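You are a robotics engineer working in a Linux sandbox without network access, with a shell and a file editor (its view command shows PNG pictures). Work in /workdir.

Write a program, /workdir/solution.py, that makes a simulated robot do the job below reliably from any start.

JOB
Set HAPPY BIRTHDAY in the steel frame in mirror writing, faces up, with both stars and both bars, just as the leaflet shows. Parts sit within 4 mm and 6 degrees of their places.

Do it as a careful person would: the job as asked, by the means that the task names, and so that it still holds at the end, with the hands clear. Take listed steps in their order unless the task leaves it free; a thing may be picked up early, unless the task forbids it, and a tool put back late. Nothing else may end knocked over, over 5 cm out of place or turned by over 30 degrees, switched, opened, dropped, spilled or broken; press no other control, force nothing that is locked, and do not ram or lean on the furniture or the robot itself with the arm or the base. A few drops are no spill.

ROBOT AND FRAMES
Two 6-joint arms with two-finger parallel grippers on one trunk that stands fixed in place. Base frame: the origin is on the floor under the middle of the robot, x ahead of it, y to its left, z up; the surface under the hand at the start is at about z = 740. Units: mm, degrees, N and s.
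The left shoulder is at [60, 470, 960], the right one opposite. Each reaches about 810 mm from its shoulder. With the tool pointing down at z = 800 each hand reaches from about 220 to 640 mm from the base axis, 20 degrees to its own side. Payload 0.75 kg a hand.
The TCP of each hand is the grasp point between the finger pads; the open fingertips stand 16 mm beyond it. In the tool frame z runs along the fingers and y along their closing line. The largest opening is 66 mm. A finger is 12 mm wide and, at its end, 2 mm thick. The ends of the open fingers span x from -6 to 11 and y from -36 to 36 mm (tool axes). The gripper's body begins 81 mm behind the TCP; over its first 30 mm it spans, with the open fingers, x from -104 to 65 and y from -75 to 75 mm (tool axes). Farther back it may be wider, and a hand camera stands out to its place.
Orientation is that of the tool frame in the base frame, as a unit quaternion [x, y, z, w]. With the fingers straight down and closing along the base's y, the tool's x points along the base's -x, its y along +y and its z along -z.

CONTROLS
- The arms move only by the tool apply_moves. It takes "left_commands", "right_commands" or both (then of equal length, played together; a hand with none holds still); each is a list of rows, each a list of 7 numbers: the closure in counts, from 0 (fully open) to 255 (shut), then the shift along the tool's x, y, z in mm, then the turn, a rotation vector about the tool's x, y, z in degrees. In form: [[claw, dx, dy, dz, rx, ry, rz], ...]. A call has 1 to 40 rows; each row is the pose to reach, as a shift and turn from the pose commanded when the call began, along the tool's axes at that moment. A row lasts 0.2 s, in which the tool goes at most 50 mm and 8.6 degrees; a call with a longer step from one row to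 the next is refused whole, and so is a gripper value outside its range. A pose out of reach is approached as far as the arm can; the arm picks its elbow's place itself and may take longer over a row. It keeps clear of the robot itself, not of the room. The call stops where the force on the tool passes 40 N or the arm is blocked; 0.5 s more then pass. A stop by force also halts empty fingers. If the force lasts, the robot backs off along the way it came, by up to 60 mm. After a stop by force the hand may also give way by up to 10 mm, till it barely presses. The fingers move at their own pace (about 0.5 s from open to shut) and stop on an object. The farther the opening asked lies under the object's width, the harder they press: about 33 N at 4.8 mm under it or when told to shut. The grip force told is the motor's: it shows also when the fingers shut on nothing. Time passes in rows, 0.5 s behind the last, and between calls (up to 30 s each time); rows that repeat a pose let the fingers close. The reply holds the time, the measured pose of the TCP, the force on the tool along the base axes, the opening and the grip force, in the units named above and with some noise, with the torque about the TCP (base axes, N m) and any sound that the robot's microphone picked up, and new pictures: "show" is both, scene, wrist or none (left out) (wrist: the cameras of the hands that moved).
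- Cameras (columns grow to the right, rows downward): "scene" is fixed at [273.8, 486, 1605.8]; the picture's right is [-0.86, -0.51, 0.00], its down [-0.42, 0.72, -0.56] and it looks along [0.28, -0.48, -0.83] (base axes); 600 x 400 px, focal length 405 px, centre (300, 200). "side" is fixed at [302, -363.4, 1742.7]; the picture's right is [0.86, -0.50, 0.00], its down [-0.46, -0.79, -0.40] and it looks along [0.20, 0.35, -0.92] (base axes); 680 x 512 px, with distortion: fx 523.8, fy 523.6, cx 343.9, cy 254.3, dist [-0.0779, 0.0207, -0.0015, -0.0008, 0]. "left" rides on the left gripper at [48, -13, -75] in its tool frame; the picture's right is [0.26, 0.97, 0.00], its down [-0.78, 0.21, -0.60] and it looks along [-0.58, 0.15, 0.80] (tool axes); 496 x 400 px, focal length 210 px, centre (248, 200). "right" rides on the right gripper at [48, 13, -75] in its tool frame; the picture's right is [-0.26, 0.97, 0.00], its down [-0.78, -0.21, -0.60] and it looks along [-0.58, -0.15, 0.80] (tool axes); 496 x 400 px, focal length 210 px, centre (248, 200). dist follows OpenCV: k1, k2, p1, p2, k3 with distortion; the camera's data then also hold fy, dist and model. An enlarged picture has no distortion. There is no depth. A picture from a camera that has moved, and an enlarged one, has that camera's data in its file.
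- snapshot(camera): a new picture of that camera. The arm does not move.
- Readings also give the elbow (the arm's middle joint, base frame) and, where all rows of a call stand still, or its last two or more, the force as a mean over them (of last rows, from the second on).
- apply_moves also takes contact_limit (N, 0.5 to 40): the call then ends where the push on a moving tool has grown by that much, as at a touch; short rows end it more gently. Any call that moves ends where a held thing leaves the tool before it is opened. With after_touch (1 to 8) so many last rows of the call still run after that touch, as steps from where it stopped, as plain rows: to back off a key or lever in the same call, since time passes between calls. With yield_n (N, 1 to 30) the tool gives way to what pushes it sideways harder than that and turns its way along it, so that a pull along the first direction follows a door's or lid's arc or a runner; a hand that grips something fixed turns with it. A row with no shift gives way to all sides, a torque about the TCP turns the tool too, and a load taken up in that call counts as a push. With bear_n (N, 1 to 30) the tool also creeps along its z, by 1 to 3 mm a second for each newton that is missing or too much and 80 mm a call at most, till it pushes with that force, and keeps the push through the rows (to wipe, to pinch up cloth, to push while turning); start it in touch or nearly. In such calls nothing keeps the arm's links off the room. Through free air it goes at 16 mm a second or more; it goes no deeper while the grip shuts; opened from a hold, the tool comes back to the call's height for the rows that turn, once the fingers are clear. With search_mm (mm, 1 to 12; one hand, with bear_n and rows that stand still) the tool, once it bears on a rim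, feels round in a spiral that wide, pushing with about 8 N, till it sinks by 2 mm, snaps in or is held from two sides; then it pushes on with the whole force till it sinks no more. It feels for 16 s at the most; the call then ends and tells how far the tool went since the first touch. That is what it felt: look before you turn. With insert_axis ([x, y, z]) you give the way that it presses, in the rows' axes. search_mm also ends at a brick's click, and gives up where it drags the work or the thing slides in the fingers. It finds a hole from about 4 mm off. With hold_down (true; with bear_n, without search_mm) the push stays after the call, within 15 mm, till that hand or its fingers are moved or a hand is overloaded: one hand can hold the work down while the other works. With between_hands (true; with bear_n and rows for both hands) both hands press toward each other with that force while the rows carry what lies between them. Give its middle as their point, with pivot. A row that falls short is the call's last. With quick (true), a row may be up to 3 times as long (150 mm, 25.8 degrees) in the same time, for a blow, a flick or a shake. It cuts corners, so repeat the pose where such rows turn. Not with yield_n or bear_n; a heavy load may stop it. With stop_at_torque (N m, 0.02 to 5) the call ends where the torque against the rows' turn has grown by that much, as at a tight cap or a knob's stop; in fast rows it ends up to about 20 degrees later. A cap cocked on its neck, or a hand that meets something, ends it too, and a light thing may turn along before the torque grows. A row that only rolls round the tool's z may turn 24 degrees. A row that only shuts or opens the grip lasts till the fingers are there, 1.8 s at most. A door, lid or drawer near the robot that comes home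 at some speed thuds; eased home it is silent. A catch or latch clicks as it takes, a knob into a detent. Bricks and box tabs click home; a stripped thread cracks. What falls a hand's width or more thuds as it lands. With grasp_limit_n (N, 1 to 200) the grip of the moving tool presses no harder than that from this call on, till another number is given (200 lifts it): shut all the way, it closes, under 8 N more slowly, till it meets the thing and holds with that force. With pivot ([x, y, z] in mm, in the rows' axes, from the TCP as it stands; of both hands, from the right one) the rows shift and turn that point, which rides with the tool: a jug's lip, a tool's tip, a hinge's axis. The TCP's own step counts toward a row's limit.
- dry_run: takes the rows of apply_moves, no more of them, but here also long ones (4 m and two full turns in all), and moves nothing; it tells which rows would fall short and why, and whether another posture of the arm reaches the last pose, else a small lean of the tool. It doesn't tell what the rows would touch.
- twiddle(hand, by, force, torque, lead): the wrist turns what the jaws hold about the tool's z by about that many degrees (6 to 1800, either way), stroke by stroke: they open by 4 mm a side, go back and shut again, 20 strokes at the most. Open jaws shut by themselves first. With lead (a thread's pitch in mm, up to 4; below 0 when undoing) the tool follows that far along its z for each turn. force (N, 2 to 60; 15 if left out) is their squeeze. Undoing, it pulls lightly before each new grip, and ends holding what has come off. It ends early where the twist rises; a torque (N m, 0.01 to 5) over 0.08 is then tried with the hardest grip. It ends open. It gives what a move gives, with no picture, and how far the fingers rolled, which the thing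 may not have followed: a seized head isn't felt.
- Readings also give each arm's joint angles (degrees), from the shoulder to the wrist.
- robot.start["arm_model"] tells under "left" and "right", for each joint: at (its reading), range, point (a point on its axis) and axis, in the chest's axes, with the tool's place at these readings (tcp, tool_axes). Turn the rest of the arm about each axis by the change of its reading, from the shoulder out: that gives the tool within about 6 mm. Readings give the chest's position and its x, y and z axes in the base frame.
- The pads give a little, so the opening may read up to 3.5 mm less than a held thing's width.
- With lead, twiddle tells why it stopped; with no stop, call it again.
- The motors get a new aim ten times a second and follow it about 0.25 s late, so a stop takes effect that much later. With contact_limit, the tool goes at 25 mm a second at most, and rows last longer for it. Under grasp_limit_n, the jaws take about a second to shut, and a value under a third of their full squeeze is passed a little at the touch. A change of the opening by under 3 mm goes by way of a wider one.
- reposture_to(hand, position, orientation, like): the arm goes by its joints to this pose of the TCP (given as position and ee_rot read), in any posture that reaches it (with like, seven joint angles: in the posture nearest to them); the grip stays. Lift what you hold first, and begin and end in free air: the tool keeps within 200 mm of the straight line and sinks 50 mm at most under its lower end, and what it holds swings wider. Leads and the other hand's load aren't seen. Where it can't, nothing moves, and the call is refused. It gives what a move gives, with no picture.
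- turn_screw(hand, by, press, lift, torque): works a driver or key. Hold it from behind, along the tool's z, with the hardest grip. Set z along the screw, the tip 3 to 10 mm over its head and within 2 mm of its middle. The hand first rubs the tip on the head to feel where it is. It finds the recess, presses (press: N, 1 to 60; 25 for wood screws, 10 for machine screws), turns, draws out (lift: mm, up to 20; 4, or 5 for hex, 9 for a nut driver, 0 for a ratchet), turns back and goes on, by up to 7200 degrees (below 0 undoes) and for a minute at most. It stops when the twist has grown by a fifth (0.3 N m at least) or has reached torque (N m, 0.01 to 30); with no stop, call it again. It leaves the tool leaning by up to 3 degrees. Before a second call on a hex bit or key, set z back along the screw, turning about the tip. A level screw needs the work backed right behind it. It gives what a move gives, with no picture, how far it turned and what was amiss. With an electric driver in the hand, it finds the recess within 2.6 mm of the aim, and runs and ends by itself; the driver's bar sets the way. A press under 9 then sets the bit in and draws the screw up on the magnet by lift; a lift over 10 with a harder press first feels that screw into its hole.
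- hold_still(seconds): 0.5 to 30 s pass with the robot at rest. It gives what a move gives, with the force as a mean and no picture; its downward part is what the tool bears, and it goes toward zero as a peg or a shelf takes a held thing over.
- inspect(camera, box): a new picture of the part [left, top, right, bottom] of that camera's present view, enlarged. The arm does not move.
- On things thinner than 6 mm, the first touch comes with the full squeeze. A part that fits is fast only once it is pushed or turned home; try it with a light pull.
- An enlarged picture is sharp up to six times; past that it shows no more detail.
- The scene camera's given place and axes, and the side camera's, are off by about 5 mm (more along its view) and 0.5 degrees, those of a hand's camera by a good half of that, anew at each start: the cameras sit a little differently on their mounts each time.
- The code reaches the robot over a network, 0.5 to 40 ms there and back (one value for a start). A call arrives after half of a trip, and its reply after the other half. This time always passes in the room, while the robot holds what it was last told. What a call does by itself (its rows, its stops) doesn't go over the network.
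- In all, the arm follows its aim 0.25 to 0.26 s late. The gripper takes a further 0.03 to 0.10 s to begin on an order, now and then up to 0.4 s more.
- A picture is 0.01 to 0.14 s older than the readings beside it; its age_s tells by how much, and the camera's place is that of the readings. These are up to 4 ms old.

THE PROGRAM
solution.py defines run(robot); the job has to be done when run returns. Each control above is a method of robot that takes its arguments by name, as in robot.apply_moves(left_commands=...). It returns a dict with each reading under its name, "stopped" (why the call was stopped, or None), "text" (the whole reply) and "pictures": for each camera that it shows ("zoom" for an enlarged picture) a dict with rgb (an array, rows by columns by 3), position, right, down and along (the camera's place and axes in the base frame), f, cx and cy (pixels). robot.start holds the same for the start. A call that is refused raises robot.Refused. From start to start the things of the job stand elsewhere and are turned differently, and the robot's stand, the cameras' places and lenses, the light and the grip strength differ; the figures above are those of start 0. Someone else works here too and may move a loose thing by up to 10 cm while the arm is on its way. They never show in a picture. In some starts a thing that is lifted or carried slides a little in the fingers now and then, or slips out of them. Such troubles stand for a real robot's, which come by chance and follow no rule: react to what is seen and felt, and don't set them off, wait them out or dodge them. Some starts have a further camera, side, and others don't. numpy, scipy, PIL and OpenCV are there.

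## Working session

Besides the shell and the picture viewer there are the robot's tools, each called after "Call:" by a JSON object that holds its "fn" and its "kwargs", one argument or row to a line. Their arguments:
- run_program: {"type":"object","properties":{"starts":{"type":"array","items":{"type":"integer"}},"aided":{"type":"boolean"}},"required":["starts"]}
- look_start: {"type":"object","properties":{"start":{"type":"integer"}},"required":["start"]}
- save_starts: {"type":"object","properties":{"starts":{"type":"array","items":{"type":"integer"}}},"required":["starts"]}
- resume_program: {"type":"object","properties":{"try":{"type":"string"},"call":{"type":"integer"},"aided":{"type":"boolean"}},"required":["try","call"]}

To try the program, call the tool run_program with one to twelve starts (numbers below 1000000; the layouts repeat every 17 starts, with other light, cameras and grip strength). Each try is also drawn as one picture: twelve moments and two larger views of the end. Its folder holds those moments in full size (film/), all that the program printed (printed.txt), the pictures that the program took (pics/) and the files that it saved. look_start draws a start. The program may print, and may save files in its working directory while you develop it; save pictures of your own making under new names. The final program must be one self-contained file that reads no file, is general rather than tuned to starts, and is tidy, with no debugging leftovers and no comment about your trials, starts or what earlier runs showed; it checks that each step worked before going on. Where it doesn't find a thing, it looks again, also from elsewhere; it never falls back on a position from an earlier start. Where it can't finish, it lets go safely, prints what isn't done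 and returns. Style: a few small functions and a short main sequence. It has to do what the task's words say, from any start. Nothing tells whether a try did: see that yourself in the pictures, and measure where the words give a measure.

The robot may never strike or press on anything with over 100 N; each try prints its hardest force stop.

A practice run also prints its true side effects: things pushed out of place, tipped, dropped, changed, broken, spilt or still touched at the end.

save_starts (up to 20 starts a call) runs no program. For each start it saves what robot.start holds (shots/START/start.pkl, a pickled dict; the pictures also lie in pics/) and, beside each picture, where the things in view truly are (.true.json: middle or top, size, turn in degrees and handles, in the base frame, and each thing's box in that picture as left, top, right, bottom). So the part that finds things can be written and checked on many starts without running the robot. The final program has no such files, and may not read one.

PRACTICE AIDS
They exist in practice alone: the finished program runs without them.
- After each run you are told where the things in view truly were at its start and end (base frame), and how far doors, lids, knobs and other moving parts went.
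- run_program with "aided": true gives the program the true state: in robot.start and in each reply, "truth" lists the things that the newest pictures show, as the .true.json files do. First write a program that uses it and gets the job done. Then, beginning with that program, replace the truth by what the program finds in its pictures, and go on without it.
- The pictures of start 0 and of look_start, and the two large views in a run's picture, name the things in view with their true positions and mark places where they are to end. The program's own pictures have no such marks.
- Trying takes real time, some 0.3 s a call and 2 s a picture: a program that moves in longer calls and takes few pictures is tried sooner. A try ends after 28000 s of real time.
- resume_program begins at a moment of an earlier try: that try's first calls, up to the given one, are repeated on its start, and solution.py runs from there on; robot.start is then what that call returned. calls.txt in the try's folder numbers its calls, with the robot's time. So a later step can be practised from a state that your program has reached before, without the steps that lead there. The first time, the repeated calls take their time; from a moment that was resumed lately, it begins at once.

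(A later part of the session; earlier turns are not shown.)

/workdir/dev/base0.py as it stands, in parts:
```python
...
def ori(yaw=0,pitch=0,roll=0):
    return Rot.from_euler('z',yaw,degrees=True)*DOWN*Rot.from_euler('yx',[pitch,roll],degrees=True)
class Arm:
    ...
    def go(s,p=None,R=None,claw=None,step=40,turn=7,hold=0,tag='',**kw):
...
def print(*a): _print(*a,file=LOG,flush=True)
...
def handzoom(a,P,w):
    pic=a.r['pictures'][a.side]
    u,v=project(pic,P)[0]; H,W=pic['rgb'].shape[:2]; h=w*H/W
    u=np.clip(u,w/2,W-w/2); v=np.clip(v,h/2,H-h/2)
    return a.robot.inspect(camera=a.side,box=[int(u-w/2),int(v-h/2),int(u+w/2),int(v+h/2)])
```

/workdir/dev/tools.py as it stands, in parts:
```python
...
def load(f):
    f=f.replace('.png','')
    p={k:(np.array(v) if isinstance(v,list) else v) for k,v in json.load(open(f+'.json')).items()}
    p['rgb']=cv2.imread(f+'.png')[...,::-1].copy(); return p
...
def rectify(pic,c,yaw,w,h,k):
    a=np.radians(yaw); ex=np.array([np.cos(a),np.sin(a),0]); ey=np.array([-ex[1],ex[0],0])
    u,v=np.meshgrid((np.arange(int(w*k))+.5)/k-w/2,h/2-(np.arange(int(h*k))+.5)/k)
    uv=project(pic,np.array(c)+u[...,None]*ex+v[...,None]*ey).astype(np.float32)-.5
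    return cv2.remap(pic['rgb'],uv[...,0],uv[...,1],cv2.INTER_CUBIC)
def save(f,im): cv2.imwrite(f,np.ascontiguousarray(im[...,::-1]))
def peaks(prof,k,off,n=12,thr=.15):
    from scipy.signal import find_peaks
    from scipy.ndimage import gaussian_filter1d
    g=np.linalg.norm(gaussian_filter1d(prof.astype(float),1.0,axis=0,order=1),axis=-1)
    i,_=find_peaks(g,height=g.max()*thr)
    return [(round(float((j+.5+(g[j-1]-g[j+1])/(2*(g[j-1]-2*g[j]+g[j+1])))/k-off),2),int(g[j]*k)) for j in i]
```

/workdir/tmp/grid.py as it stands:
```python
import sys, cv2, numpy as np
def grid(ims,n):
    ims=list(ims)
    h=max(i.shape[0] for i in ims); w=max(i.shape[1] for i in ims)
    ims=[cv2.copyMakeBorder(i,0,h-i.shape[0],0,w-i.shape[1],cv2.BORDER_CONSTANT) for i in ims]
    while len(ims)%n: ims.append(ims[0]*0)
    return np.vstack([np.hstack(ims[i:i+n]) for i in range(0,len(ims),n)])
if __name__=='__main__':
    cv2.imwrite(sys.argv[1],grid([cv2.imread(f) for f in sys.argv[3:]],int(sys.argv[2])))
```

```bash
cd /workdir/runs/006_start16/pics; ls *.png | tr '\n' ' '; python3 /workdir/tmp/grid.py /workdir/tmp/g1.png 4 00[2-5]*.png 01[4-7]*.png 02[4-7]*.png 030*.png 031*png 033*png 034*png
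```

```text
000_left.png 000_right.png 000_scene.png 000_side.png 002_right.png 003_zoom.png 004_right.png 006_zoom.png 007_right.png 008_zoom.png 009_right.png 010_zoom.png 011_right.png 012_zoom.png 013_right.png 015_zoom.png 016_right.png 017_zoom.png 018_right.png 019_zoom.png 020_right.png 021_zoom.png 022_right.png 024_zoom.png 025_zoom.png 026_zoom.png 027_right.png 028_zoom.png 029_right.png 031_zoom.png 033_right.png 035_zoom.png 036_zoom.png 037_zoom.png 038_zoom.png 039_right.png 040_zoom.png 041_zoom.png 042_zoom.png 043_zoom.png 044_right.png 045_zoom.png 046_zoom.png 047_zoom.png 048_zoom.png 052_left.png 054_zoom.png 055_left.png 056_zoom.png 057_left.png 058_zoom.png 059_left.png 060_zoom.png 061_left.png 063_zoom.png 064_left.png 065_zoom.png 066_left.png 067_zoom.png 068_left.png 069_zoom.png 070_left.png 072_zoom.png 073_left.png 074_zoom.png 075_zoom.png 076_zoom.png 077_left.png 079_zoom.png 080_left.png 081_zoom.png [ WARN:0@0.165] global loadsave.cpp:275 findDecoder imread_('030*.png'): can't open/read file: check file path/integrity
[ WARN:0@0.194] global loadsave.cpp:275 findDecoder imread_('034*png'): can't open/read file: check file path/integrity
Traceback (most recent call last):
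  File "/workdir/tmp/grid.py", line 9, in <module>
    cv2.imwrite(sys.argv[1],grid([cv2.imread(f) for f in sys.argv[3:]],int(sys.argv[2])))
                            ~~~~^^^^^^^^^^^^^^^^^^^^^^^^^^^^^^^^^^^^^^^^^^^^^^^^^^^^^^^^
  File "/workdir/tmp/grid.py", line 4, in grid
    h=max(i.shape[0] for i in ims); w=max(i.shape[1] for i in ims)
  File "/workdir/tmp/grid.py", line 4, in <genexpr>
    h=max(i.shape[0] for i in ims); w=max(i.shape[1] for i in ims)
          ^^^^^^^
AttributeError: 'NoneType' object has no attribute 'shape'
```

View /workdir/tmp/g1.png

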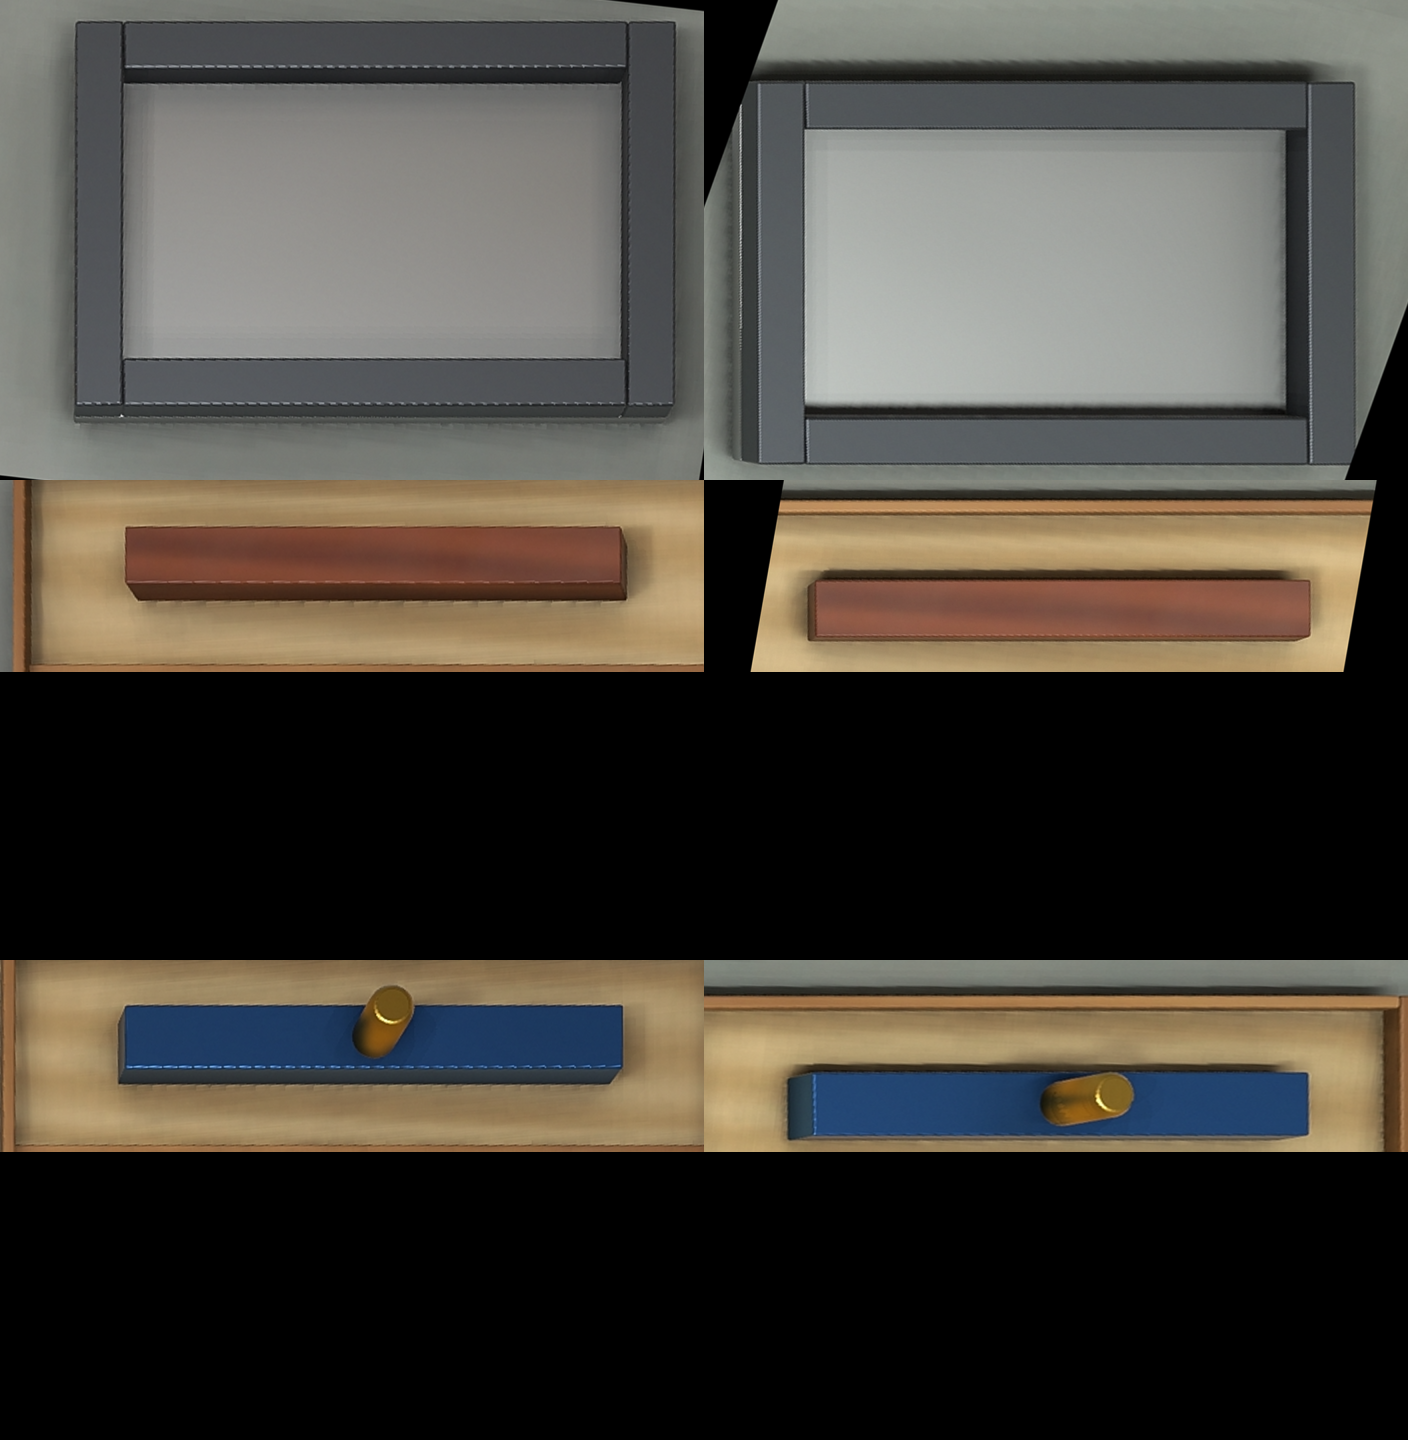

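```bash
cd /workdir/runs/006_start16/pics; python3 /workdir/tmp/grid.py /workdir/tmp/g1.png 4 002_right.png 003_zoom.png 017_zoom.png 022_right.png 025_zoom.png 027_right.png 028_zoom.png 033_right.png 039_right.png 042_zoom.png 044_right.png 081_zoom.png
```

```text
(no output)
```

View /workdir/tmp/g1.png

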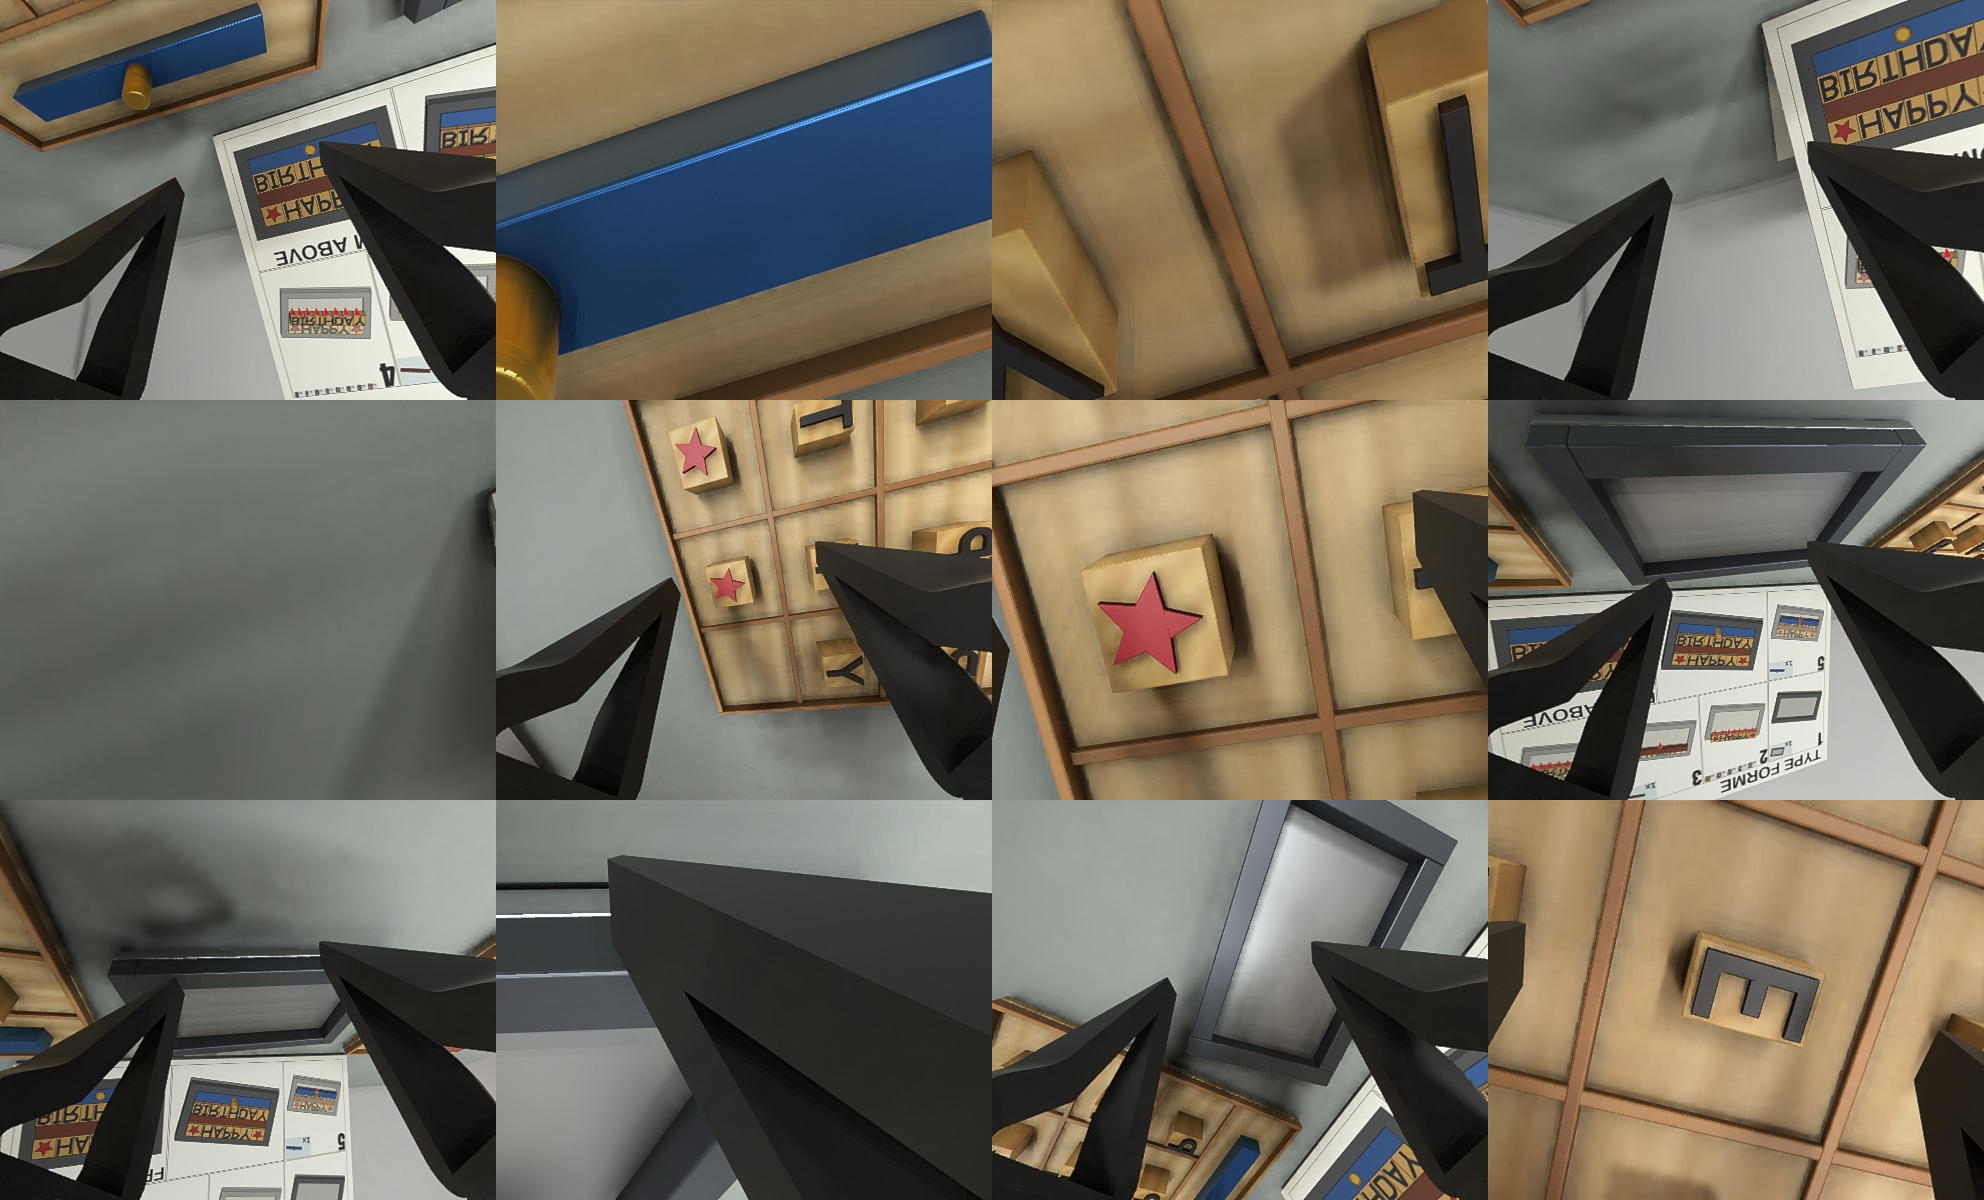

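```bash
cd /workdir; cat dev/base0.py > solution.py; cat >> solution.py <<'E'
def run(robot):
    out=[]
    def shot(a,P,w):
        out.append((a.side,a.p,a.R.as_quat(),a.r[a.side+'_joint angles'],a.r['pictures'][a.side],[handzoom(a,Q,w)['pictures']['zoom'] for Q in P],P))
    for side,s,rows in (('right',-1,[(591,-232,-70),(529,-229,-70),(467,-227,-70)]),('left',1,[(602,152,70),(540,152,70),(478,152,70)])):
        a=Arm(robot,side)
        a.go([400,s*350,950],ori(90*s,20))
        for x,y,dy in rows:
            for k in range(3):
                P=np.array([x+(-2.6*k if s<0 else 0),y+dy*k,768.])
                a.go(P+[0,0,45],ori(90*s,20),show='wrist',hold=2)
                shot(a,[P+[8,0,0]],124)
        P=np.array([660,222 if s>0 else -303,765.])
        for dy in (-50,50):
            a.go(P+[-10,dy,60],ori(90*s,20,18*s),show='wrist',hold=2)
            shot(a,[P+[0,dy*1.3,0],P],165)
        for d,R in (([-140,0,120],ori(0,0)),([-140,0,150],ori(0,25)),([-140,0,150],ori(90*s,0)),([-200,-s*100,150],ori(90*s,20)),([-200,s*100,100],ori(45*s,10))):
            a.go(P+d,R,show='wrist',hold=2); shot(a,[],0)
        if s<0:
            a.go([480,-200,900],ori(0,0))
            for P,R in (([540,-120,850],ori(20,0)),([560,-130,830],ori(-80,25)),([590,-110,820],ori(-80,25,-10))):
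                a.go(P,R,show='wrist',hold=2)
                shot(a,[np.array([603,-57,760])+Rot.from_euler('z',10,degrees=True).apply([*d,0]) for d in ((45,78),(45,-78),(-45,78),(-45,-78))],124)
        a.go([400,s*350,980],ori(0))
    pickle.dump(out,open('out.pkl','wb'))
E
cat > tmp/m.py <<'E'
import sys; sys.path.insert(0,'/workdir/dev')
from tools import *
D='/workdir/runs/005_start16/pics/'
for f,c,yaw,w,h,ry,rx in (('002',[640,222,751],-90,240,140,(-10,-3),(20,30)),('004',[510,222,751],-90,240,140,(-10,-3),(20,30)),('010',[540,222,751],-90,240,240,(-28,-20),(20,30))):
    p=load(D+f+'_zoom'); k=8
    im=rectify(p,c,yaw,w,h,k); H,W=im.shape[:2]
    print(f)
    print(' x',peaks(im[H//2-ry[1]*k:H//2-ry[0]*k].mean(0),k,w/2,thr=.2))
    print(' y',peaks(im[:,W//2+rx[0]*k:W//2+rx[1]*k].mean(1),k,h/2,thr=.2))
p=load(D+'000_scene')
for uv in ((30,345),(300,357),(80,10),(590,25)):
    d=p['along']+p['right']*(uv[0]-300)/p['f']+p['down']*(uv[1]-200)/p['f']; print(p['position']+d*(740-p['position'][2])/d[2])
E
python3 tmp/m.py
```

```text
002
 x [(-110.1, 75), (-106.7, 131), (-104.49, 116), (-100.91, 55), (-31.18, 108), (-30.63, 67), (-27.41, 222), (-26.6, 218), (-24.89, 66), (38.88, 126), (39.42, 83), (42.62, 204), (43.33, 208), (45.44, 47), (116.51, 72), (117.1, 81)]
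 y [(-67.08, 97), (-66.31, 213), (-63.21, 206), (-46.67, 203), (-28.77, 117), (-23.12, 275), (-3.07, 259), (-2.48, 110), (0.72, 211), (1.94, 209), (59.14, 224), (59.71, 105), (62.15, 104), (62.95, 263), (63.95, 303), (69.1, 444)]
004
 x [(-109.86, 103), (-106.58, 180), (-104.45, 160), (-63.51, 106), (-31.14, 215), (-30.59, 144), (-27.33, 237), (-26.59, 198), (-2.78, 90), (38.86, 229), (39.43, 147), (42.64, 252), (43.28, 260), (62.49, 104), (66.42, 107), (83.95, 113), (116.41, 413)]
 y [(-67.81, 74), (-66.99, 230), (-66.02, 354), (-8.68, 189), (-8.1, 124), (-4.8, 222), (-3.98, 316), (57.76, 213), (58.35, 157), (61.54, 182), (62.94, 206), (63.48, 223), (64.19, 142)]
010
 x [(-92.67, 216), (-92.04, 203), (-78.02, 55), (-35.34, 276), (-34.59, 260), (-31.33, 134), (-30.76, 97), (-6.18, 61), (34.53, 261), (35.37, 241), (38.62, 117), (39.19, 144), (60.63, 75), (68.03, 78), (72.39, 90), (83.36, 78), (87.67, 76), (96.87, 224), (97.37, 224)]
 y [(-111.7, 144), (-107.64, 100), (-106.44, 94), (-105.8, 272), (-85.76, 253), (-84.68, 190), (-81.4, 177), (-80.81, 204), (-23.83, 238), (-22.68, 178), (-19.51, 174), (-18.94, 246), (38.12, 208), (39.31, 225), (42.35, 158), (42.96, 201), (104.44, 214), (105.75, 71), (106.58, 164), (107.1, 122), (109.98, 101)]
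[185.24 552.28 740.  ]
[193.71 -11.9  740.  ]
[986.39 579.13 740.  ]
[1016.75 -677.01  740.  ]
```

Call:
{"fn": "run_program", "kwargs": {
  "starts": [16]
}}

```text
start 16: the program ran to its end; ended at 78 s after 78 calls; force stops 0; side effects: none; picture: runs/007_start16/film.png
truly, at the start (base frame, mm): steel type frame middle [603.0, -57.0, 751.0], turned -80.0 degrees; star ornament middle [468.0, -227.0, 760.0], turned -92.0 degrees; wood letter h middle [539.0, 152.0, 760.0], turned -90.0 degrees; wood letter a middle [602.0, 292.0, 760.0], turned -90.0 degrees; wood letter p middle [592.0, -232.0, 760.0], turned -92.0 degrees; wood letter p middle [589.0, -302.0, 760.0], turned -92.0 degrees; wood letter y middle [527.0, -299.0, 760.0], turned -92.0 degrees; star ornament middle [465.0, -297.0, 760.0], turned -92.0 degrees; wood letter b middle [601.0, 152.0, 760.0], turned -90.0 degrees; wood letter i middle [478.0, 222.0, 760.0], turned -90.0 degrees; wood letter r middle [586.0, -372.0, 760.0], turned -92.0 degrees; wood letter t middle [530.0, -229.0, 760.0], turned -92.0 degrees; wood letter h middle [478.0, 292.0, 760.0], turned -90.0 degrees; wood letter d middle [540.0, 292.0, 760.0], turned -90.0 degrees; wood letter a middle [602.0, 222.0, 760.0], turned -90.0 degrees; wood letter y middle [524.0, -369.0, 760.0], turned -92.0 degrees
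truly, at the end (base frame, mm): steel type frame middle [603.0, -57.0, 751.0], turned -80.0 degrees; star ornament middle [468.0, -227.0, 760.0], turned -92.0 degrees; wood letter h middle [539.0, 152.0, 760.0], turned -90.0 degrees; wood letter a middle [602.0, 292.0, 760.0], turned -90.0 degrees; wood letter p middle [592.0, -232.0, 760.0], turned -92.0 degrees; wood letter p middle [589.0, -302.0, 760.0], turned -92.0 degrees; wood letter y middle [527.0, -299.0, 760.0], turned -92.0 degrees; star ornament middle [465.0, -297.0, 760.0], turned -92.0 degrees; wood letter b middle [601.0, 152.0, 760.0], turned -90.0 degrees; wood letter i middle [478.0, 222.0, 760.0], turned -90.0 degrees; wood letter r middle [586.0, -372.0, 760.0], turned -92.0 degrees; wood letter t middle [530.0, -229.0, 760.0], turned -92.0 degrees; wood letter h middle [478.0, 292.0, 760.0], turned -90.0 degrees; wood letter d middle [540.0, 292.0, 760.0], turned -90.0 degrees; wood letter a middle [602.0, 222.0, 760.0], turned -90.0 degrees; wood letter y middle [524.0, -369.0, 760.0], turned -92.0 degrees
```

```bash
cd /workdir; cat > dev/ba.py <<'E'
import sys; sys.path.insert(0,'/workdir/dev')
from tools import *
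import pickle
from scipy.spatial.transform import Rotation as Rot
def pose(p=(0,0,0),R=None):
    T=np.eye(4); T[:3,3]=p
    if R is not None: T[:3,:3]=R
    return T
def rz(a): return Rot.from_euler('z',a,degrees=True).as_matrix()
def camT(pic):
    return pose(pic['position'],Rot.from_matrix(np.stack([pic['right'],pic['down'],pic['along']],1)).as_matrix())
def ap(T,P): return P@T[:3,:3].T+T[:3,3]
def pix(pic,Pc): return Pc[...,:2]/Pc[...,2:]*pic['f']+[pic['cx']-.5,pic['cy']-.5]
def tw(x): return pose(x[:3],Rot.from_rotvec(x[3:]).as_matrix())
def samples(boxes,step):
    out=[]
    for i,b in enumerate(boxes):
        for ax in range(3):
            L=b[1,ax]-b[0,ax]
            if L<5: continue
            n=max(3,int(L/step))
            for s in (0,1):
                for t in (0,1):
                    fr=np.zeros((n,3)); fr[:,ax]=np.linspace(1.5/L,1-1.5/L,n); fr[:,(ax+1)%3]=s; fr[:,(ax+2)%3]=t
                    out.append(np.c_[np.full(n,i),np.full(n,ax),fr])
    o=np.vstack(out); return o[:,0].astype(int),o[:,1].astype(int),o[:,2:]
def pts(boxes,i,fr): return boxes[i,0]+(boxes[i,1]-boxes[i,0])*fr
def hidden(P,eye,boxes,m=.05):
    d=(eye-P)[:,None]; d=np.where(abs(d)<1e-9,1e-9,d)
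    a=(boxes[None,:,0]+m-P[:,None])/d; b=(boxes[None,:,1]-m-P[:,None])/d
    lo=np.minimum(a,b).max(2); hi=np.maximum(a,b).min(2)
    return ((lo<hi)&(hi>0)).any(1)
def prep(pic,s=.8):
    pic['L']=cv2.GaussianBlur(np.log(pic['rgb'].astype(np.float32)+12),(0,0),s)
    dark=(pic['rgb'].max(2)<62).astype(np.uint8)
    pic['dark']=cv2.dilate(cv2.morphologyEx(dark,cv2.MORPH_OPEN,np.ones((5,5))),np.ones((7,7)))
def profiles(pic,uv,n,r):
    t=np.arange(-r-1,r+1.01,.5)
    g=(uv[:,None]+n[:,None]*t[None,:,None]).astype(np.float32); tang=np.c_[-n[:,1],n[:,0]].astype(np.float32)[:,None]
    v=sum(cv2.remap(pic['L'],*np.moveaxis(g+tang*k,-1,0),cv2.INTER_LINEAR,borderMode=cv2.BORDER_REPLICATE) for k in (-2,0,2))/3
    return t[1:-1],np.linalg.norm(v[:,2:]-v[:,:-2],axis=-1)
def match(pic,T,boxes,S,r,mask=True):
    i,ax,fr=S; P=pts(boxes,i,fr); Pc=ap(T,P); uv=pix(pic,Pc)
    H,W=pic['rgb'].shape[:2]
    ok=(Pc[:,2]>20)&(uv[:,0]>3)&(uv[:,0]<W-4)&(uv[:,1]>3)&(uv[:,1]<H-4)
    k=np.flatnonzero(ok)
    if len(k): k=k[~hidden(P[k],np.linalg.inv(T)[:3,3],boxes)]
    if mask: k=k[pic['dark'][uv[k,1].astype(int),uv[k,0].astype(int)]==0]
    if len(k)==0: return k,np.zeros((0,2)),np.zeros((0,2)),np.zeros(0),np.zeros(0)
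    d=pix(pic,ap(T,P[k]+np.eye(3)[ax[k]]))-uv[k]; d/=np.linalg.norm(d,axis=1)[:,None]; n=np.c_[-d[:,1],d[:,0]]
    t,g=profiles(pic,uv[k],n,r)
    pk=(g[:,1:-1]>=g[:,2:])&(g[:,1:-1]>g[:,:-2])
    sc=np.sqrt(g[:,1:-1])*pk*np.exp(-.5*(t[1:-1]/(r*.6))**2); j=sc.argmax(1)+1; a=np.arange(len(k))
    off=t[j]+.25*(g[a,j-1]-g[a,j+1])/np.minimum(g[a,j-1]-2*g[a,j]+g[a,j+1],-1e-6)
    w=np.clip(g[a,j]/.08,0,1)*(sc.max(1)>0)
    return k,uv[k]+n*np.clip(off,-r,r)[:,None],n,w,off
def draw(pic,T,boxes,S,k=1):
    im=cv2.resize(pic['rgb'],None,fx=k,fy=k); kk=match(pic,T,boxes,S,2,False)[0]
    for u in pix(pic,ap(T,pts(boxes,S[0],S[2])[kk])): cv2.circle(im,(int((u[0]+.5)*k*16-8),int((u[1]+.5)*k*16-8)),10,(0,255,0),-1,cv2.LINE_AA,4)
    return im
def coarse(pic,T,boxes,S,r=30):
    k,_,n,_,_=match(pic,T,boxes,S,2); uv=pix(pic,ap(T,pts(boxes,S[0],S[2])[k]))
    L=cv2.GaussianBlur(pic['L'],(0,0),1.2); gx=cv2.Sobel(L,-1,1,0)/8; gy=cv2.Sobel(L,-1,0,1)/8
    H,W=L.shape[:2]; best=[]
    for dx in range(-r,r+1,2):
        for dy in range(-r,r+1,2):
            x=np.clip(uv[:,0]+dx,0,W-1).astype(int); y=np.clip(uv[:,1]+dy,0,H-1).astype(int)
            best.append((np.minimum(np.linalg.norm(gx[y,x]*n[:,:1]+gy[y,x]*n[:,1:],axis=1),.06).mean(),dx,dy))
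    _,dx,dy=max(best)
    return tw(np.array([0,0,0,-dy/pic['f'],dx/pic['f'],0])*.9)@T
def adjust(views,model,par,free,radii,step=3,mask=True,verbose=False):
    """views: list of dict(pics,T,obj)"""
    for r in radii:
        rows=[];nv=len(views);nf=len(free);A=np.zeros((6*nv+nf,)*2);b=np.zeros(6*nv+nf);st=[]
        for vi,v in enumerate(views):
            boxes=model(par,v['obj']); S=samples(boxes,step)
            alt=[model({**par,f:par[f]+.01},v['obj']) for f in free]
            for pi,pic in enumerate(v['pics']):
                if r>4 and pi: continue
                rr=r*(1.6 if pi else 1)
                k,tgt,n,w,off=match(pic,v['T'],boxes,S,rr,mask)
                if not len(k): continue
                i,fr=S[0][k],S[2][k]; P=pts(boxes,i,fr)
                res=lambda T,P:((pix(pic,ap(T,P))-tgt)*n).sum(1)
                e=res(v['T'],P)
                J=[(res(tw(np.eye(6)[c]*1e-4)@v['T'],P)-e)/1e-4 for c in range(6)]+[(res(v['T'],pts(bx,i,fr))-e)/.01 for bx in alt]
                J=np.array(J).T; w=w/(1+(e/(rr*.3))**2)**2
                ix=np.r_[6*vi:6*vi+6,6*nv:6*nv+nf]
                A[np.ix_(ix,ix)]+=J.T@(J*w[:,None]); b[ix]-=J.T@(w*e); st.append(np.median(abs(e)))
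        x=np.linalg.solve(A+np.eye(len(A))*1e-2,b)
        for vi,v in enumerate(views): v['T']=tw(x[6*vi:6*vi+6])@v['T']
        for f,d in zip(free,x[6*nv:]): par[f]+=d
        if verbose: print(r,np.round(np.mean(st),2))
    return np.sqrt(np.diag(np.linalg.inv(A+np.eye(len(A))*1e-2)))[6*nv:]
E
cat > tmp/m.py <<'E'
import sys; sys.path.insert(0,'/workdir/dev')
from ba import *
CASE={'left':'AABDEHHIN','right':'PPRTYY** '}
par=dict(dw=4.,dh=4.,rw=4.,rh=9.,X=105.,Y=124.,bh=21.,bd=25.,A=20.,B=18.,D=20.,E=16.,H=22.,I=12.,N=22.,P=18.,R=22.,T=16.,Yw=24.,S=27.,lL=155.,lW=17.,lH=15.,rL=155.,rW=19.,rH=15.,by=93.)
def box(x0,x1,y0,y1,z0,z1): return [[x0,y0,z0],[x1,y1,z1]]
def model(p,side):
    X,Y,rw,d=p['X'],p['Y'],p['rw'],p['dw']/2
    B=[box(-X-rw,-X,-Y-rw,Y+rw,0,p['rh']),box(X,X+rw,-Y-rw,Y+rw,0,p['rh']),box(-X,X,-Y-rw,-Y,0,p['rh']),box(-X,X,Y,Y+rw,0,p['rh'])]
    B+=[box(x-d,x+d,-Y,62,0,p['dh']) for x in(-35,35)]+[box(-X,X,y-d,y+d,0,p['dh']) for y in(-62,0,62)]
    for k,c in enumerate(CASE[side]):
        if c==' ':continue
        w=p[{'Y':'Yw','*':'S'}.get(c,c)]/2;x=(k%3-1)*70;y=31-62*(k//3)
        B.append(box(x-w,x+w,y-p['bd']/2,y+p['bd']/2,0,p['bh']))
    s=side[0]; B.append(box(-p[s+'L']/2,p[s+'L']/2,p['by']-p[s+'W']/2,p['by']+p[s+'W']/2,0,p[s+'H']))
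    return np.array(B,float)
TR={'left':pose([539.8+31,222.1,748],rz(-90.2)),'right':pose([527.1+31,-299.1-1.2,748],rz(-92.3))}
out=pickle.load(open('/workdir/runs/007_start16/out.pkl','rb'))
views=[]
for i,(side,p,q,J,pic,zs,P) in enumerate(out):
    if 16<=i<19: continue
    for x in [pic]+zs: prep(x,.8 if x is pic else 1.1)
    T=np.linalg.inv(camT(pic))@TR[side]; b=model(par,side)
    views.append(dict(pics=[pic]+zs,T=coarse(pic,T,b,samples(b,5)),obj=side,p=p,q=q,J=J))
adjust(views,model,par,[],[10,8,8,6,6,5,5],step=5)
free=list(par)
sd=adjust(views,model,par,free,[4,3,3,2.5,2,2,2,1.5,1.5,1.5],step=2,verbose=True)
print({k:(round(float(par[k]),2)) for k in free})
pickle.dump((views,par,TR),open('/workdir/tmp/views.pkl','wb'))
for v in views:
    C=TR[v['obj']]@np.linalg.inv(v['T']); E=C@np.linalg.inv(camT(v['pics'][0]))
    print(v['obj'],v['p'],'dtcp',ap(E,v['p'])-v['p'],'rot',Rot.from_matrix(E[:3,:3]).as_rotvec(degrees=True))
ims=[]
for i in (0,9,17,25):
    v=views[i]; b=model(par,v['obj'])
    ims+=[draw(p,v['T'],b,samples(b,2)) for p in v['pics'][:2]]
save('/workdir/tmp/g1.png',grid(ims,4))
E
time python3 tmp/m.py
```

```text
4 1.15
3 0.96
3 0.92
2.5 0.85
2 0.8
2 0.77
2 0.75
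1.5 0.73
1.5 0.73
1.5 0.72
{'dw': 4.06, 'dh': 3.18, 'rw': 3.63, 'rh': 7.01, 'X': 106.22, 'Y': 124.81, 'bh': 20.18, 'bd': 24.88, 'A': 19.72, 'B': 18.19, 'D': 19.88, 'E': 15.58, 'H': 21.66, 'I': 11.76, 'N': 22.29, 'P': 17.69, 'R': 21.49, 'T': 16.13, 'Yw': 24.12, 'S': 26.87, 'lL': 154.92, 'lW': 17.36, 'lH': 13.5, 'rL': 153.52, 'rW': 19.2, 'rH': 13.52, 'by': 93.5}
right [ 589.3 -230.1  814.3] dtcp [ 3.   -0.49 -2.05] rot [1.74 0.58 0.1 ]
right [ 586.6 -300.   798.6] dtcp [ 1.1  -1.12 -0.99] rot [ 4.4   0.01 -0.98]
right [ 584.2 -367.5  798.7] dtcp [ 4.16  1.07 -0.93] rot [3.89 0.5  0.03]
right [ 529.1 -224.9  802.1] dtcp [ 4.53 -0.07 -0.04] rot [ 2.05  1.43 -0.45]
right [ 524.2 -297.1  804.9] dtcp [ 4.77 -0.14 -0.64] rot [ 3.39  1.24 -0.63]
right [ 523.8 -367.9  802.9] dtcp [ 4.75  1.1  -1.49] rot [ 3.84  0.18 -0.61]
right [ 466.6 -226.2  806.9] dtcp [ 2.87  0.95 -3.47] rot [ 0.66 -0.41 -0.77]
right [ 464.7 -291.8  807.1] dtcp [ 4.08  1.02 -2.95] rot [ 2.04 -0.26 -0.94]
right [ 458.8 -362.7  807.3] dtcp [ 2.93  1.39 -4.52] rot [ 3.55 -2.7  -0.93]
right [ 648.1 -351.2  821.8] dtcp [ 5.88 -1.67 -2.16] rot [ 3.12  0.75 -0.07]
right [ 645.7 -250.   825.3] dtcp [ 6.42 -2.95 -3.09] rot [ 1.9   1.86 -0.2 ]
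right [ 520.7 -302.   876.9] dtcp [ 1.26  2.58 -3.43] rot [ 0.99  2.42 -0.43]
right [ 518.5 -299.7  914.1] dtcp [-0.18 -2.73 -3.45] rot [4.15 1.81 0.99]
right [ 521.  -303.7  906.3] dtcp [ 2.19  2.64 -2.96] rot [2.67 3.06 0.01]
right [ 459.7 -204.3  909.1] dtcp [ 1.79 -1.3  -4.32] rot [ 2.62  1.15 -0.12]
right [ 462.9 -399.4  865.2] dtcp [-0.78  4.75 -7.31] rot [ 4.06 -0.75 -0.1 ]
left [603.2 161.3 801.1] dtcp [-1.78  2.27  3.34] rot [-0.37  1.33  1.05]
left [602.9 233.2 788.6] dtcp [-2.61  1.52 -0.99] rot [-1.39  3.02  1.39]
left [602.9 298.4 796. ] dtcp [ 0.05 -0.35  0.85] rot [-1.19  2.47  0.64]
left [535.2 160.3 794.6] dtcp [-1.06  1.59  1.03] rot [-0.01  2.32  1.6 ]
left [540.2 230.1 794.5] dtcp [-0.94  1.06  0.3 ] rot [-0.53  2.03  1.39]
left [538.8 298.1 798.1] dtcp [-3.8   1.47 -2.35] rot [-3.08 -0.36  1.7 ]
left [472.3 159.5 793.5] dtcp [-2.12  1.72  0.3 ] rot [0.79 1.86 1.25]
left [477.5 229.4 793.6] dtcp [0.92 1.96 2.13] rot [-0.88  1.29  0.74]
left [475.6 298.9 799.1] dtcp [-1.44  1.04 -0.63] rot [-1.38 -2.01  2.06]
left [648.6 179.9 813.1] dtcp [-2.42  4.29  2.53] rot [-0.77  0.8   1.52]
left [648.5 278.1 804.8] dtcp [-1.54  6.08  1.43] rot [-3.6  -0.05  1.6 ]
left [521.1 227.3 865.4] dtcp [0.49 4.76 0.07] rot [-3.1   1.05  1.48]
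left [519.6 224.6 902. ] dtcp [ 2.48  5.87 -0.46] rot [-3.39  0.59  0.28]
left [520.5 227.  894.5] dtcp [-4.65  2.9  -1.27] rot [-2.61  1.24  1.46]
left [456.9 126.5 888.1] dtcp [0.22 3.17 4.51] rot [-2.3   2.3   2.08]
left [462.5 324.4 846.8] dtcp [ 0.67  3.53 -4.49] rot [-3.68 -0.35  0.74]
real	0m43.542s
user	1m1.965s
sys	0m2.258s
```

View /workdir/tmp/g1.png

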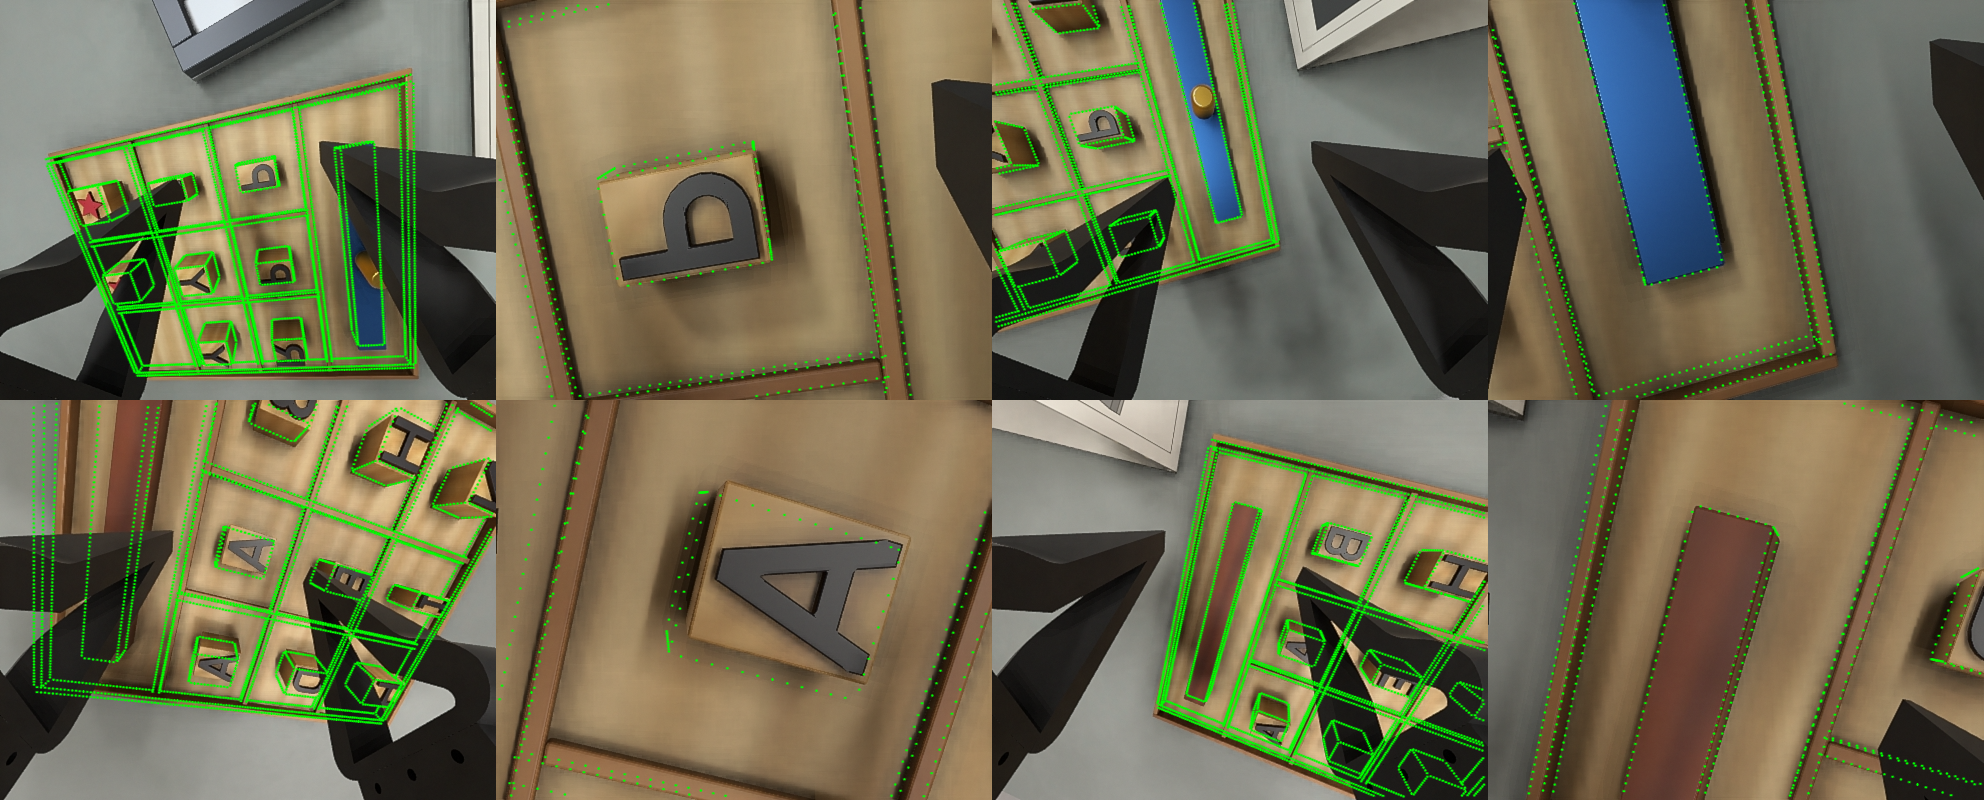

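```bash
cd /workdir; cat >> dev/ba.py <<'E'
def score(pic,Ts,P,D):
    if 'gx' not in pic:
        L=cv2.GaussianBlur(pic['L'],(0,0),1.0); pic['gx']=cv2.Sobel(L,-1,1,0)/8*(pic['dark'][...,None]==0); pic['gy']=cv2.Sobel(L,-1,0,1)/8*(pic['dark'][...,None]==0)
    out=[]
    for T in Ts:
        uv=pix(pic,ap(T,P)); d=pix(pic,ap(T,P+D))-uv; d/=np.linalg.norm(d,axis=1)[:,None]; u=uv.astype(np.float32)[None]
        gx=cv2.remap(pic['gx'],u,None,cv2.INTER_LINEAR)[0]; gy=cv2.remap(pic['gy'],u,None,cv2.INTER_LINEAR)[0]
        out.append(np.minimum(np.linalg.norm(gy*d[:,:1]-gx*d[:,1:],axis=1),.08).mean())
    return np.array(out)
def cem(pic,T,boxes,S,pivot,sd,n=150,it=10,seed=0):
    rng=np.random.default_rng(seed); k=match(pic,T,boxes,S,2)[0]; P=pts(boxes,S[0],S[2])[k]; D=np.eye(3)[S[1][k]]
    mk=lambda x:pose(pivot)@tw(x)@pose(-np.array(pivot))@T
    mu=np.zeros(6);C=np.diag(np.array(sd)**2)
    for i in range(it):
        X=rng.multivariate_normal(mu,C,n*(4 if i==0 else 1)); s=score(pic,[mk(x) for x in X],P,D); E=X[np.argsort(-s)[:15]]
        C=.7*(E-mu).T@(E-mu)/15+.3*C*.5; mu=E[:8].mean(0)
    return mk(mu),score(pic,[mk(mu)],P,D)[0]
E
python3 - <<'E'
s=open('/workdir/tmp/m.py').read()
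s=s.replace("rh=9.,X=105.,Y=124.,bh=21.","rh=8.,X=111.,Y=126.,Yn=128.,bh=20.5").replace("dh=4.","dh=3.")
s=s.replace("-Y-rw","-p['Yn']-rw").replace("-rw,-Y,0","-rw,-p['Yn'],0").replace("x+d,-Y,62","x+d,-p['Yn'],62")
s=s.replace("    views.append(dict(pics=[pic]+zs,T=coarse(pic,T,b,samples(b,5)),","""    sg=1 if side=='left' else -1
    C=pose(p)@tw(np.r_[2*-sg,1,-1,np.radians([-2.3*sg,1,.6*sg])])@pose(-p)@camT(pic); T=np.linalg.inv(C)@TR[side]
    T=max((cem(pic,T,b,samples(b,8),ap(np.linalg.inv(camT(pic)),p),[2,2,2,.02,.02,.015],seed=k) for k in range(3)),key=lambda r:r[1])[0]
    views.append(dict(pics=[pic]+zs,T=T,""")
s=s.replace("adjust(views,model,par,[],[10,8,8,6,6,5,5],step=5)","adjust(views,model,par,[],[3,3],step=5)").replace("[4,3,3,2.5,2,2,2,1.5,1.5,1.5]","[3,3,3,2.5,2.5,2,2,2,2,2,1.5,1.5,1.5]")
open('/workdir/tmp/m.py','w').write(s)
E
time python3 tmp/m.py
```

```text
3 0.93
3 0.83
3 0.76
2.5 0.64
2.5 0.6
2 0.57
2 0.55
2 0.54
2 0.51
2 0.5
1.5 0.48
1.5 0.47
1.5 0.47
{'dw': 4.02, 'dh': 3.06, 'rw': 3.63, 'rh': 6.93, 'X': 111.34, 'Y': 125.65, 'Yn': 127.37, 'bh': 19.93, 'bd': 25.13, 'A': 20.04, 'B': 17.98, 'D': 19.48, 'E': 15.19, 'H': 21.32, 'I': 11.65, 'N': 21.22, 'P': 17.26, 'R': 22.19, 'T': 16.12, 'Yw': 24.22, 'S': 26.6, 'lL': 154.68, 'lW': 17.19, 'lH': 14.56, 'rL': 155.37, 'rW': 19.07, 'rH': 14.75, 'by': 93.42}
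right [ 589.3 -230.1  814.3] dtcp [ 4.19 -1.08  0.45] rot [3.39 1.38 0.25]
right [ 586.6 -300.   798.6] dtcp [ 4.19 -0.29  0.05] rot [ 3.6  1.  -0.1]
right [ 584.2 -367.5  798.7] dtcp [ 4.46  0.15 -0.06] rot [ 3.75  0.55 -0.25]
right [ 529.1 -224.9  802.1] dtcp [ 4.74 -0.71 -0.05] rot [ 3.14  1.57 -0.49]
right [ 524.2 -297.1  804.9] dtcp [ 4.74  0.   -0.65] rot [ 3.25  1.17 -0.63]
right [ 523.8 -367.9  802.9] dtcp [ 5.42  1.   -0.43] rot [ 3.26  0.82 -0.76]
right [ 466.6 -226.2  806.9] dtcp [ 5.03 -0.57 -0.58] rot [ 2.86  1.68 -0.93]
right [ 464.7 -291.8  807.1] dtcp [ 5.48  0.54 -0.67] rot [ 2.98  1.41 -1.03]
right [ 458.8 -362.7  807.3] dtcp [ 6.27  0.91 -0.18] rot [ 3.3   1.22 -0.98]
right [ 648.1 -351.2  821.8] dtcp [7.39 3.05 0.31] rot [ 0.69  2.95 -0.71]
right [ 645.7 -250.   825.3] dtcp [ 6.42 -2.88 -3.25] rot [2.83 2.57 0.23]
right [ 520.7 -302.   876.9] dtcp [ 1.23 -5.07 -1.38] rot [ 4.53  2.4  -0.25]
right [ 518.5 -299.7  914.1] dtcp [ 3.72 -2.79  5.16] rot [4.35 3.7  1.  ]
right [ 521.  -303.7  906.3] dtcp [-0.2  -2.14 -4.21] rot [3.25 2.18 0.14]
right [ 459.7 -204.3  909.1] dtcp [ 2.96 -0.39 -1.34] rot [ 2.77  1.77 -0.03]
right [ 462.9 -399.4  865.2] dtcp [ 1.85  2.1  -2.29] rot [ 3.35  1.27 -0.62]
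left [603.2 161.3 801.1] dtcp [-1.62  4.27  5.63] rot [-3.04  1.31  1.04]
left [602.9 233.2 788.6] dtcp [-1.03  3.99  5.18] rot [-3.05  0.92  1.59]
left [602.9 298.4 796. ] dtcp [-0.82  3.8   5.02] rot [-2.9   0.48  1.8 ]
left [535.2 160.3 794.6] dtcp [-0.47  3.57  5.1 ] rot [-2.69  1.48  2.07]
left [540.2 230.1 794.5] dtcp [-0.27  3.61  4.62] rot [-2.77  1.08  2.32]
left [538.8 298.1 798.1] dtcp [-0.37  3.46  5.07] rot [-2.67  0.19  2.29]
left [472.3 159.5 793.5] dtcp [-0.25  3.11  4.58] rot [-2.33  1.55  2.57]
left [477.5 229.4 793.6] dtcp [0.11 3.23 4.34] rot [-2.43  1.08  2.73]
left [475.6 298.9 799.1] dtcp [-1.25  3.12  3.25] rot [-2.35 -0.29  2.84]
left [648.6 179.9 813.1] dtcp [0.52 5.75 0.47] rot [-2.51  3.52  1.6 ]
left [648.5 278.1 804.8] dtcp [-2.49  5.65  3.99] rot [-2.64 -0.54  2.  ]
left [521.1 227.3 865.4] dtcp [4.12 5.77 6.89] rot [-3.54  3.14  1.65]
left [519.6 224.6 902. ] dtcp [3.   6.37 3.4 ] rot [-3.43  1.14  0.26]
left [520.5 227.  894.5] dtcp [-3.43 -0.44  3.05] rot [-1.35  2.08  1.48]
left [456.9 126.5 888.1] dtcp [-1.04  3.3   4.49] rot [-2.41  2.    1.86]
left [462.5 324.4 846.8] dtcp [ 1.13 -7.63 13.59] rot [2.06 1.68 2.46]
real	1m51.538s
user	2m16.366s
sys	0m2.733s
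```

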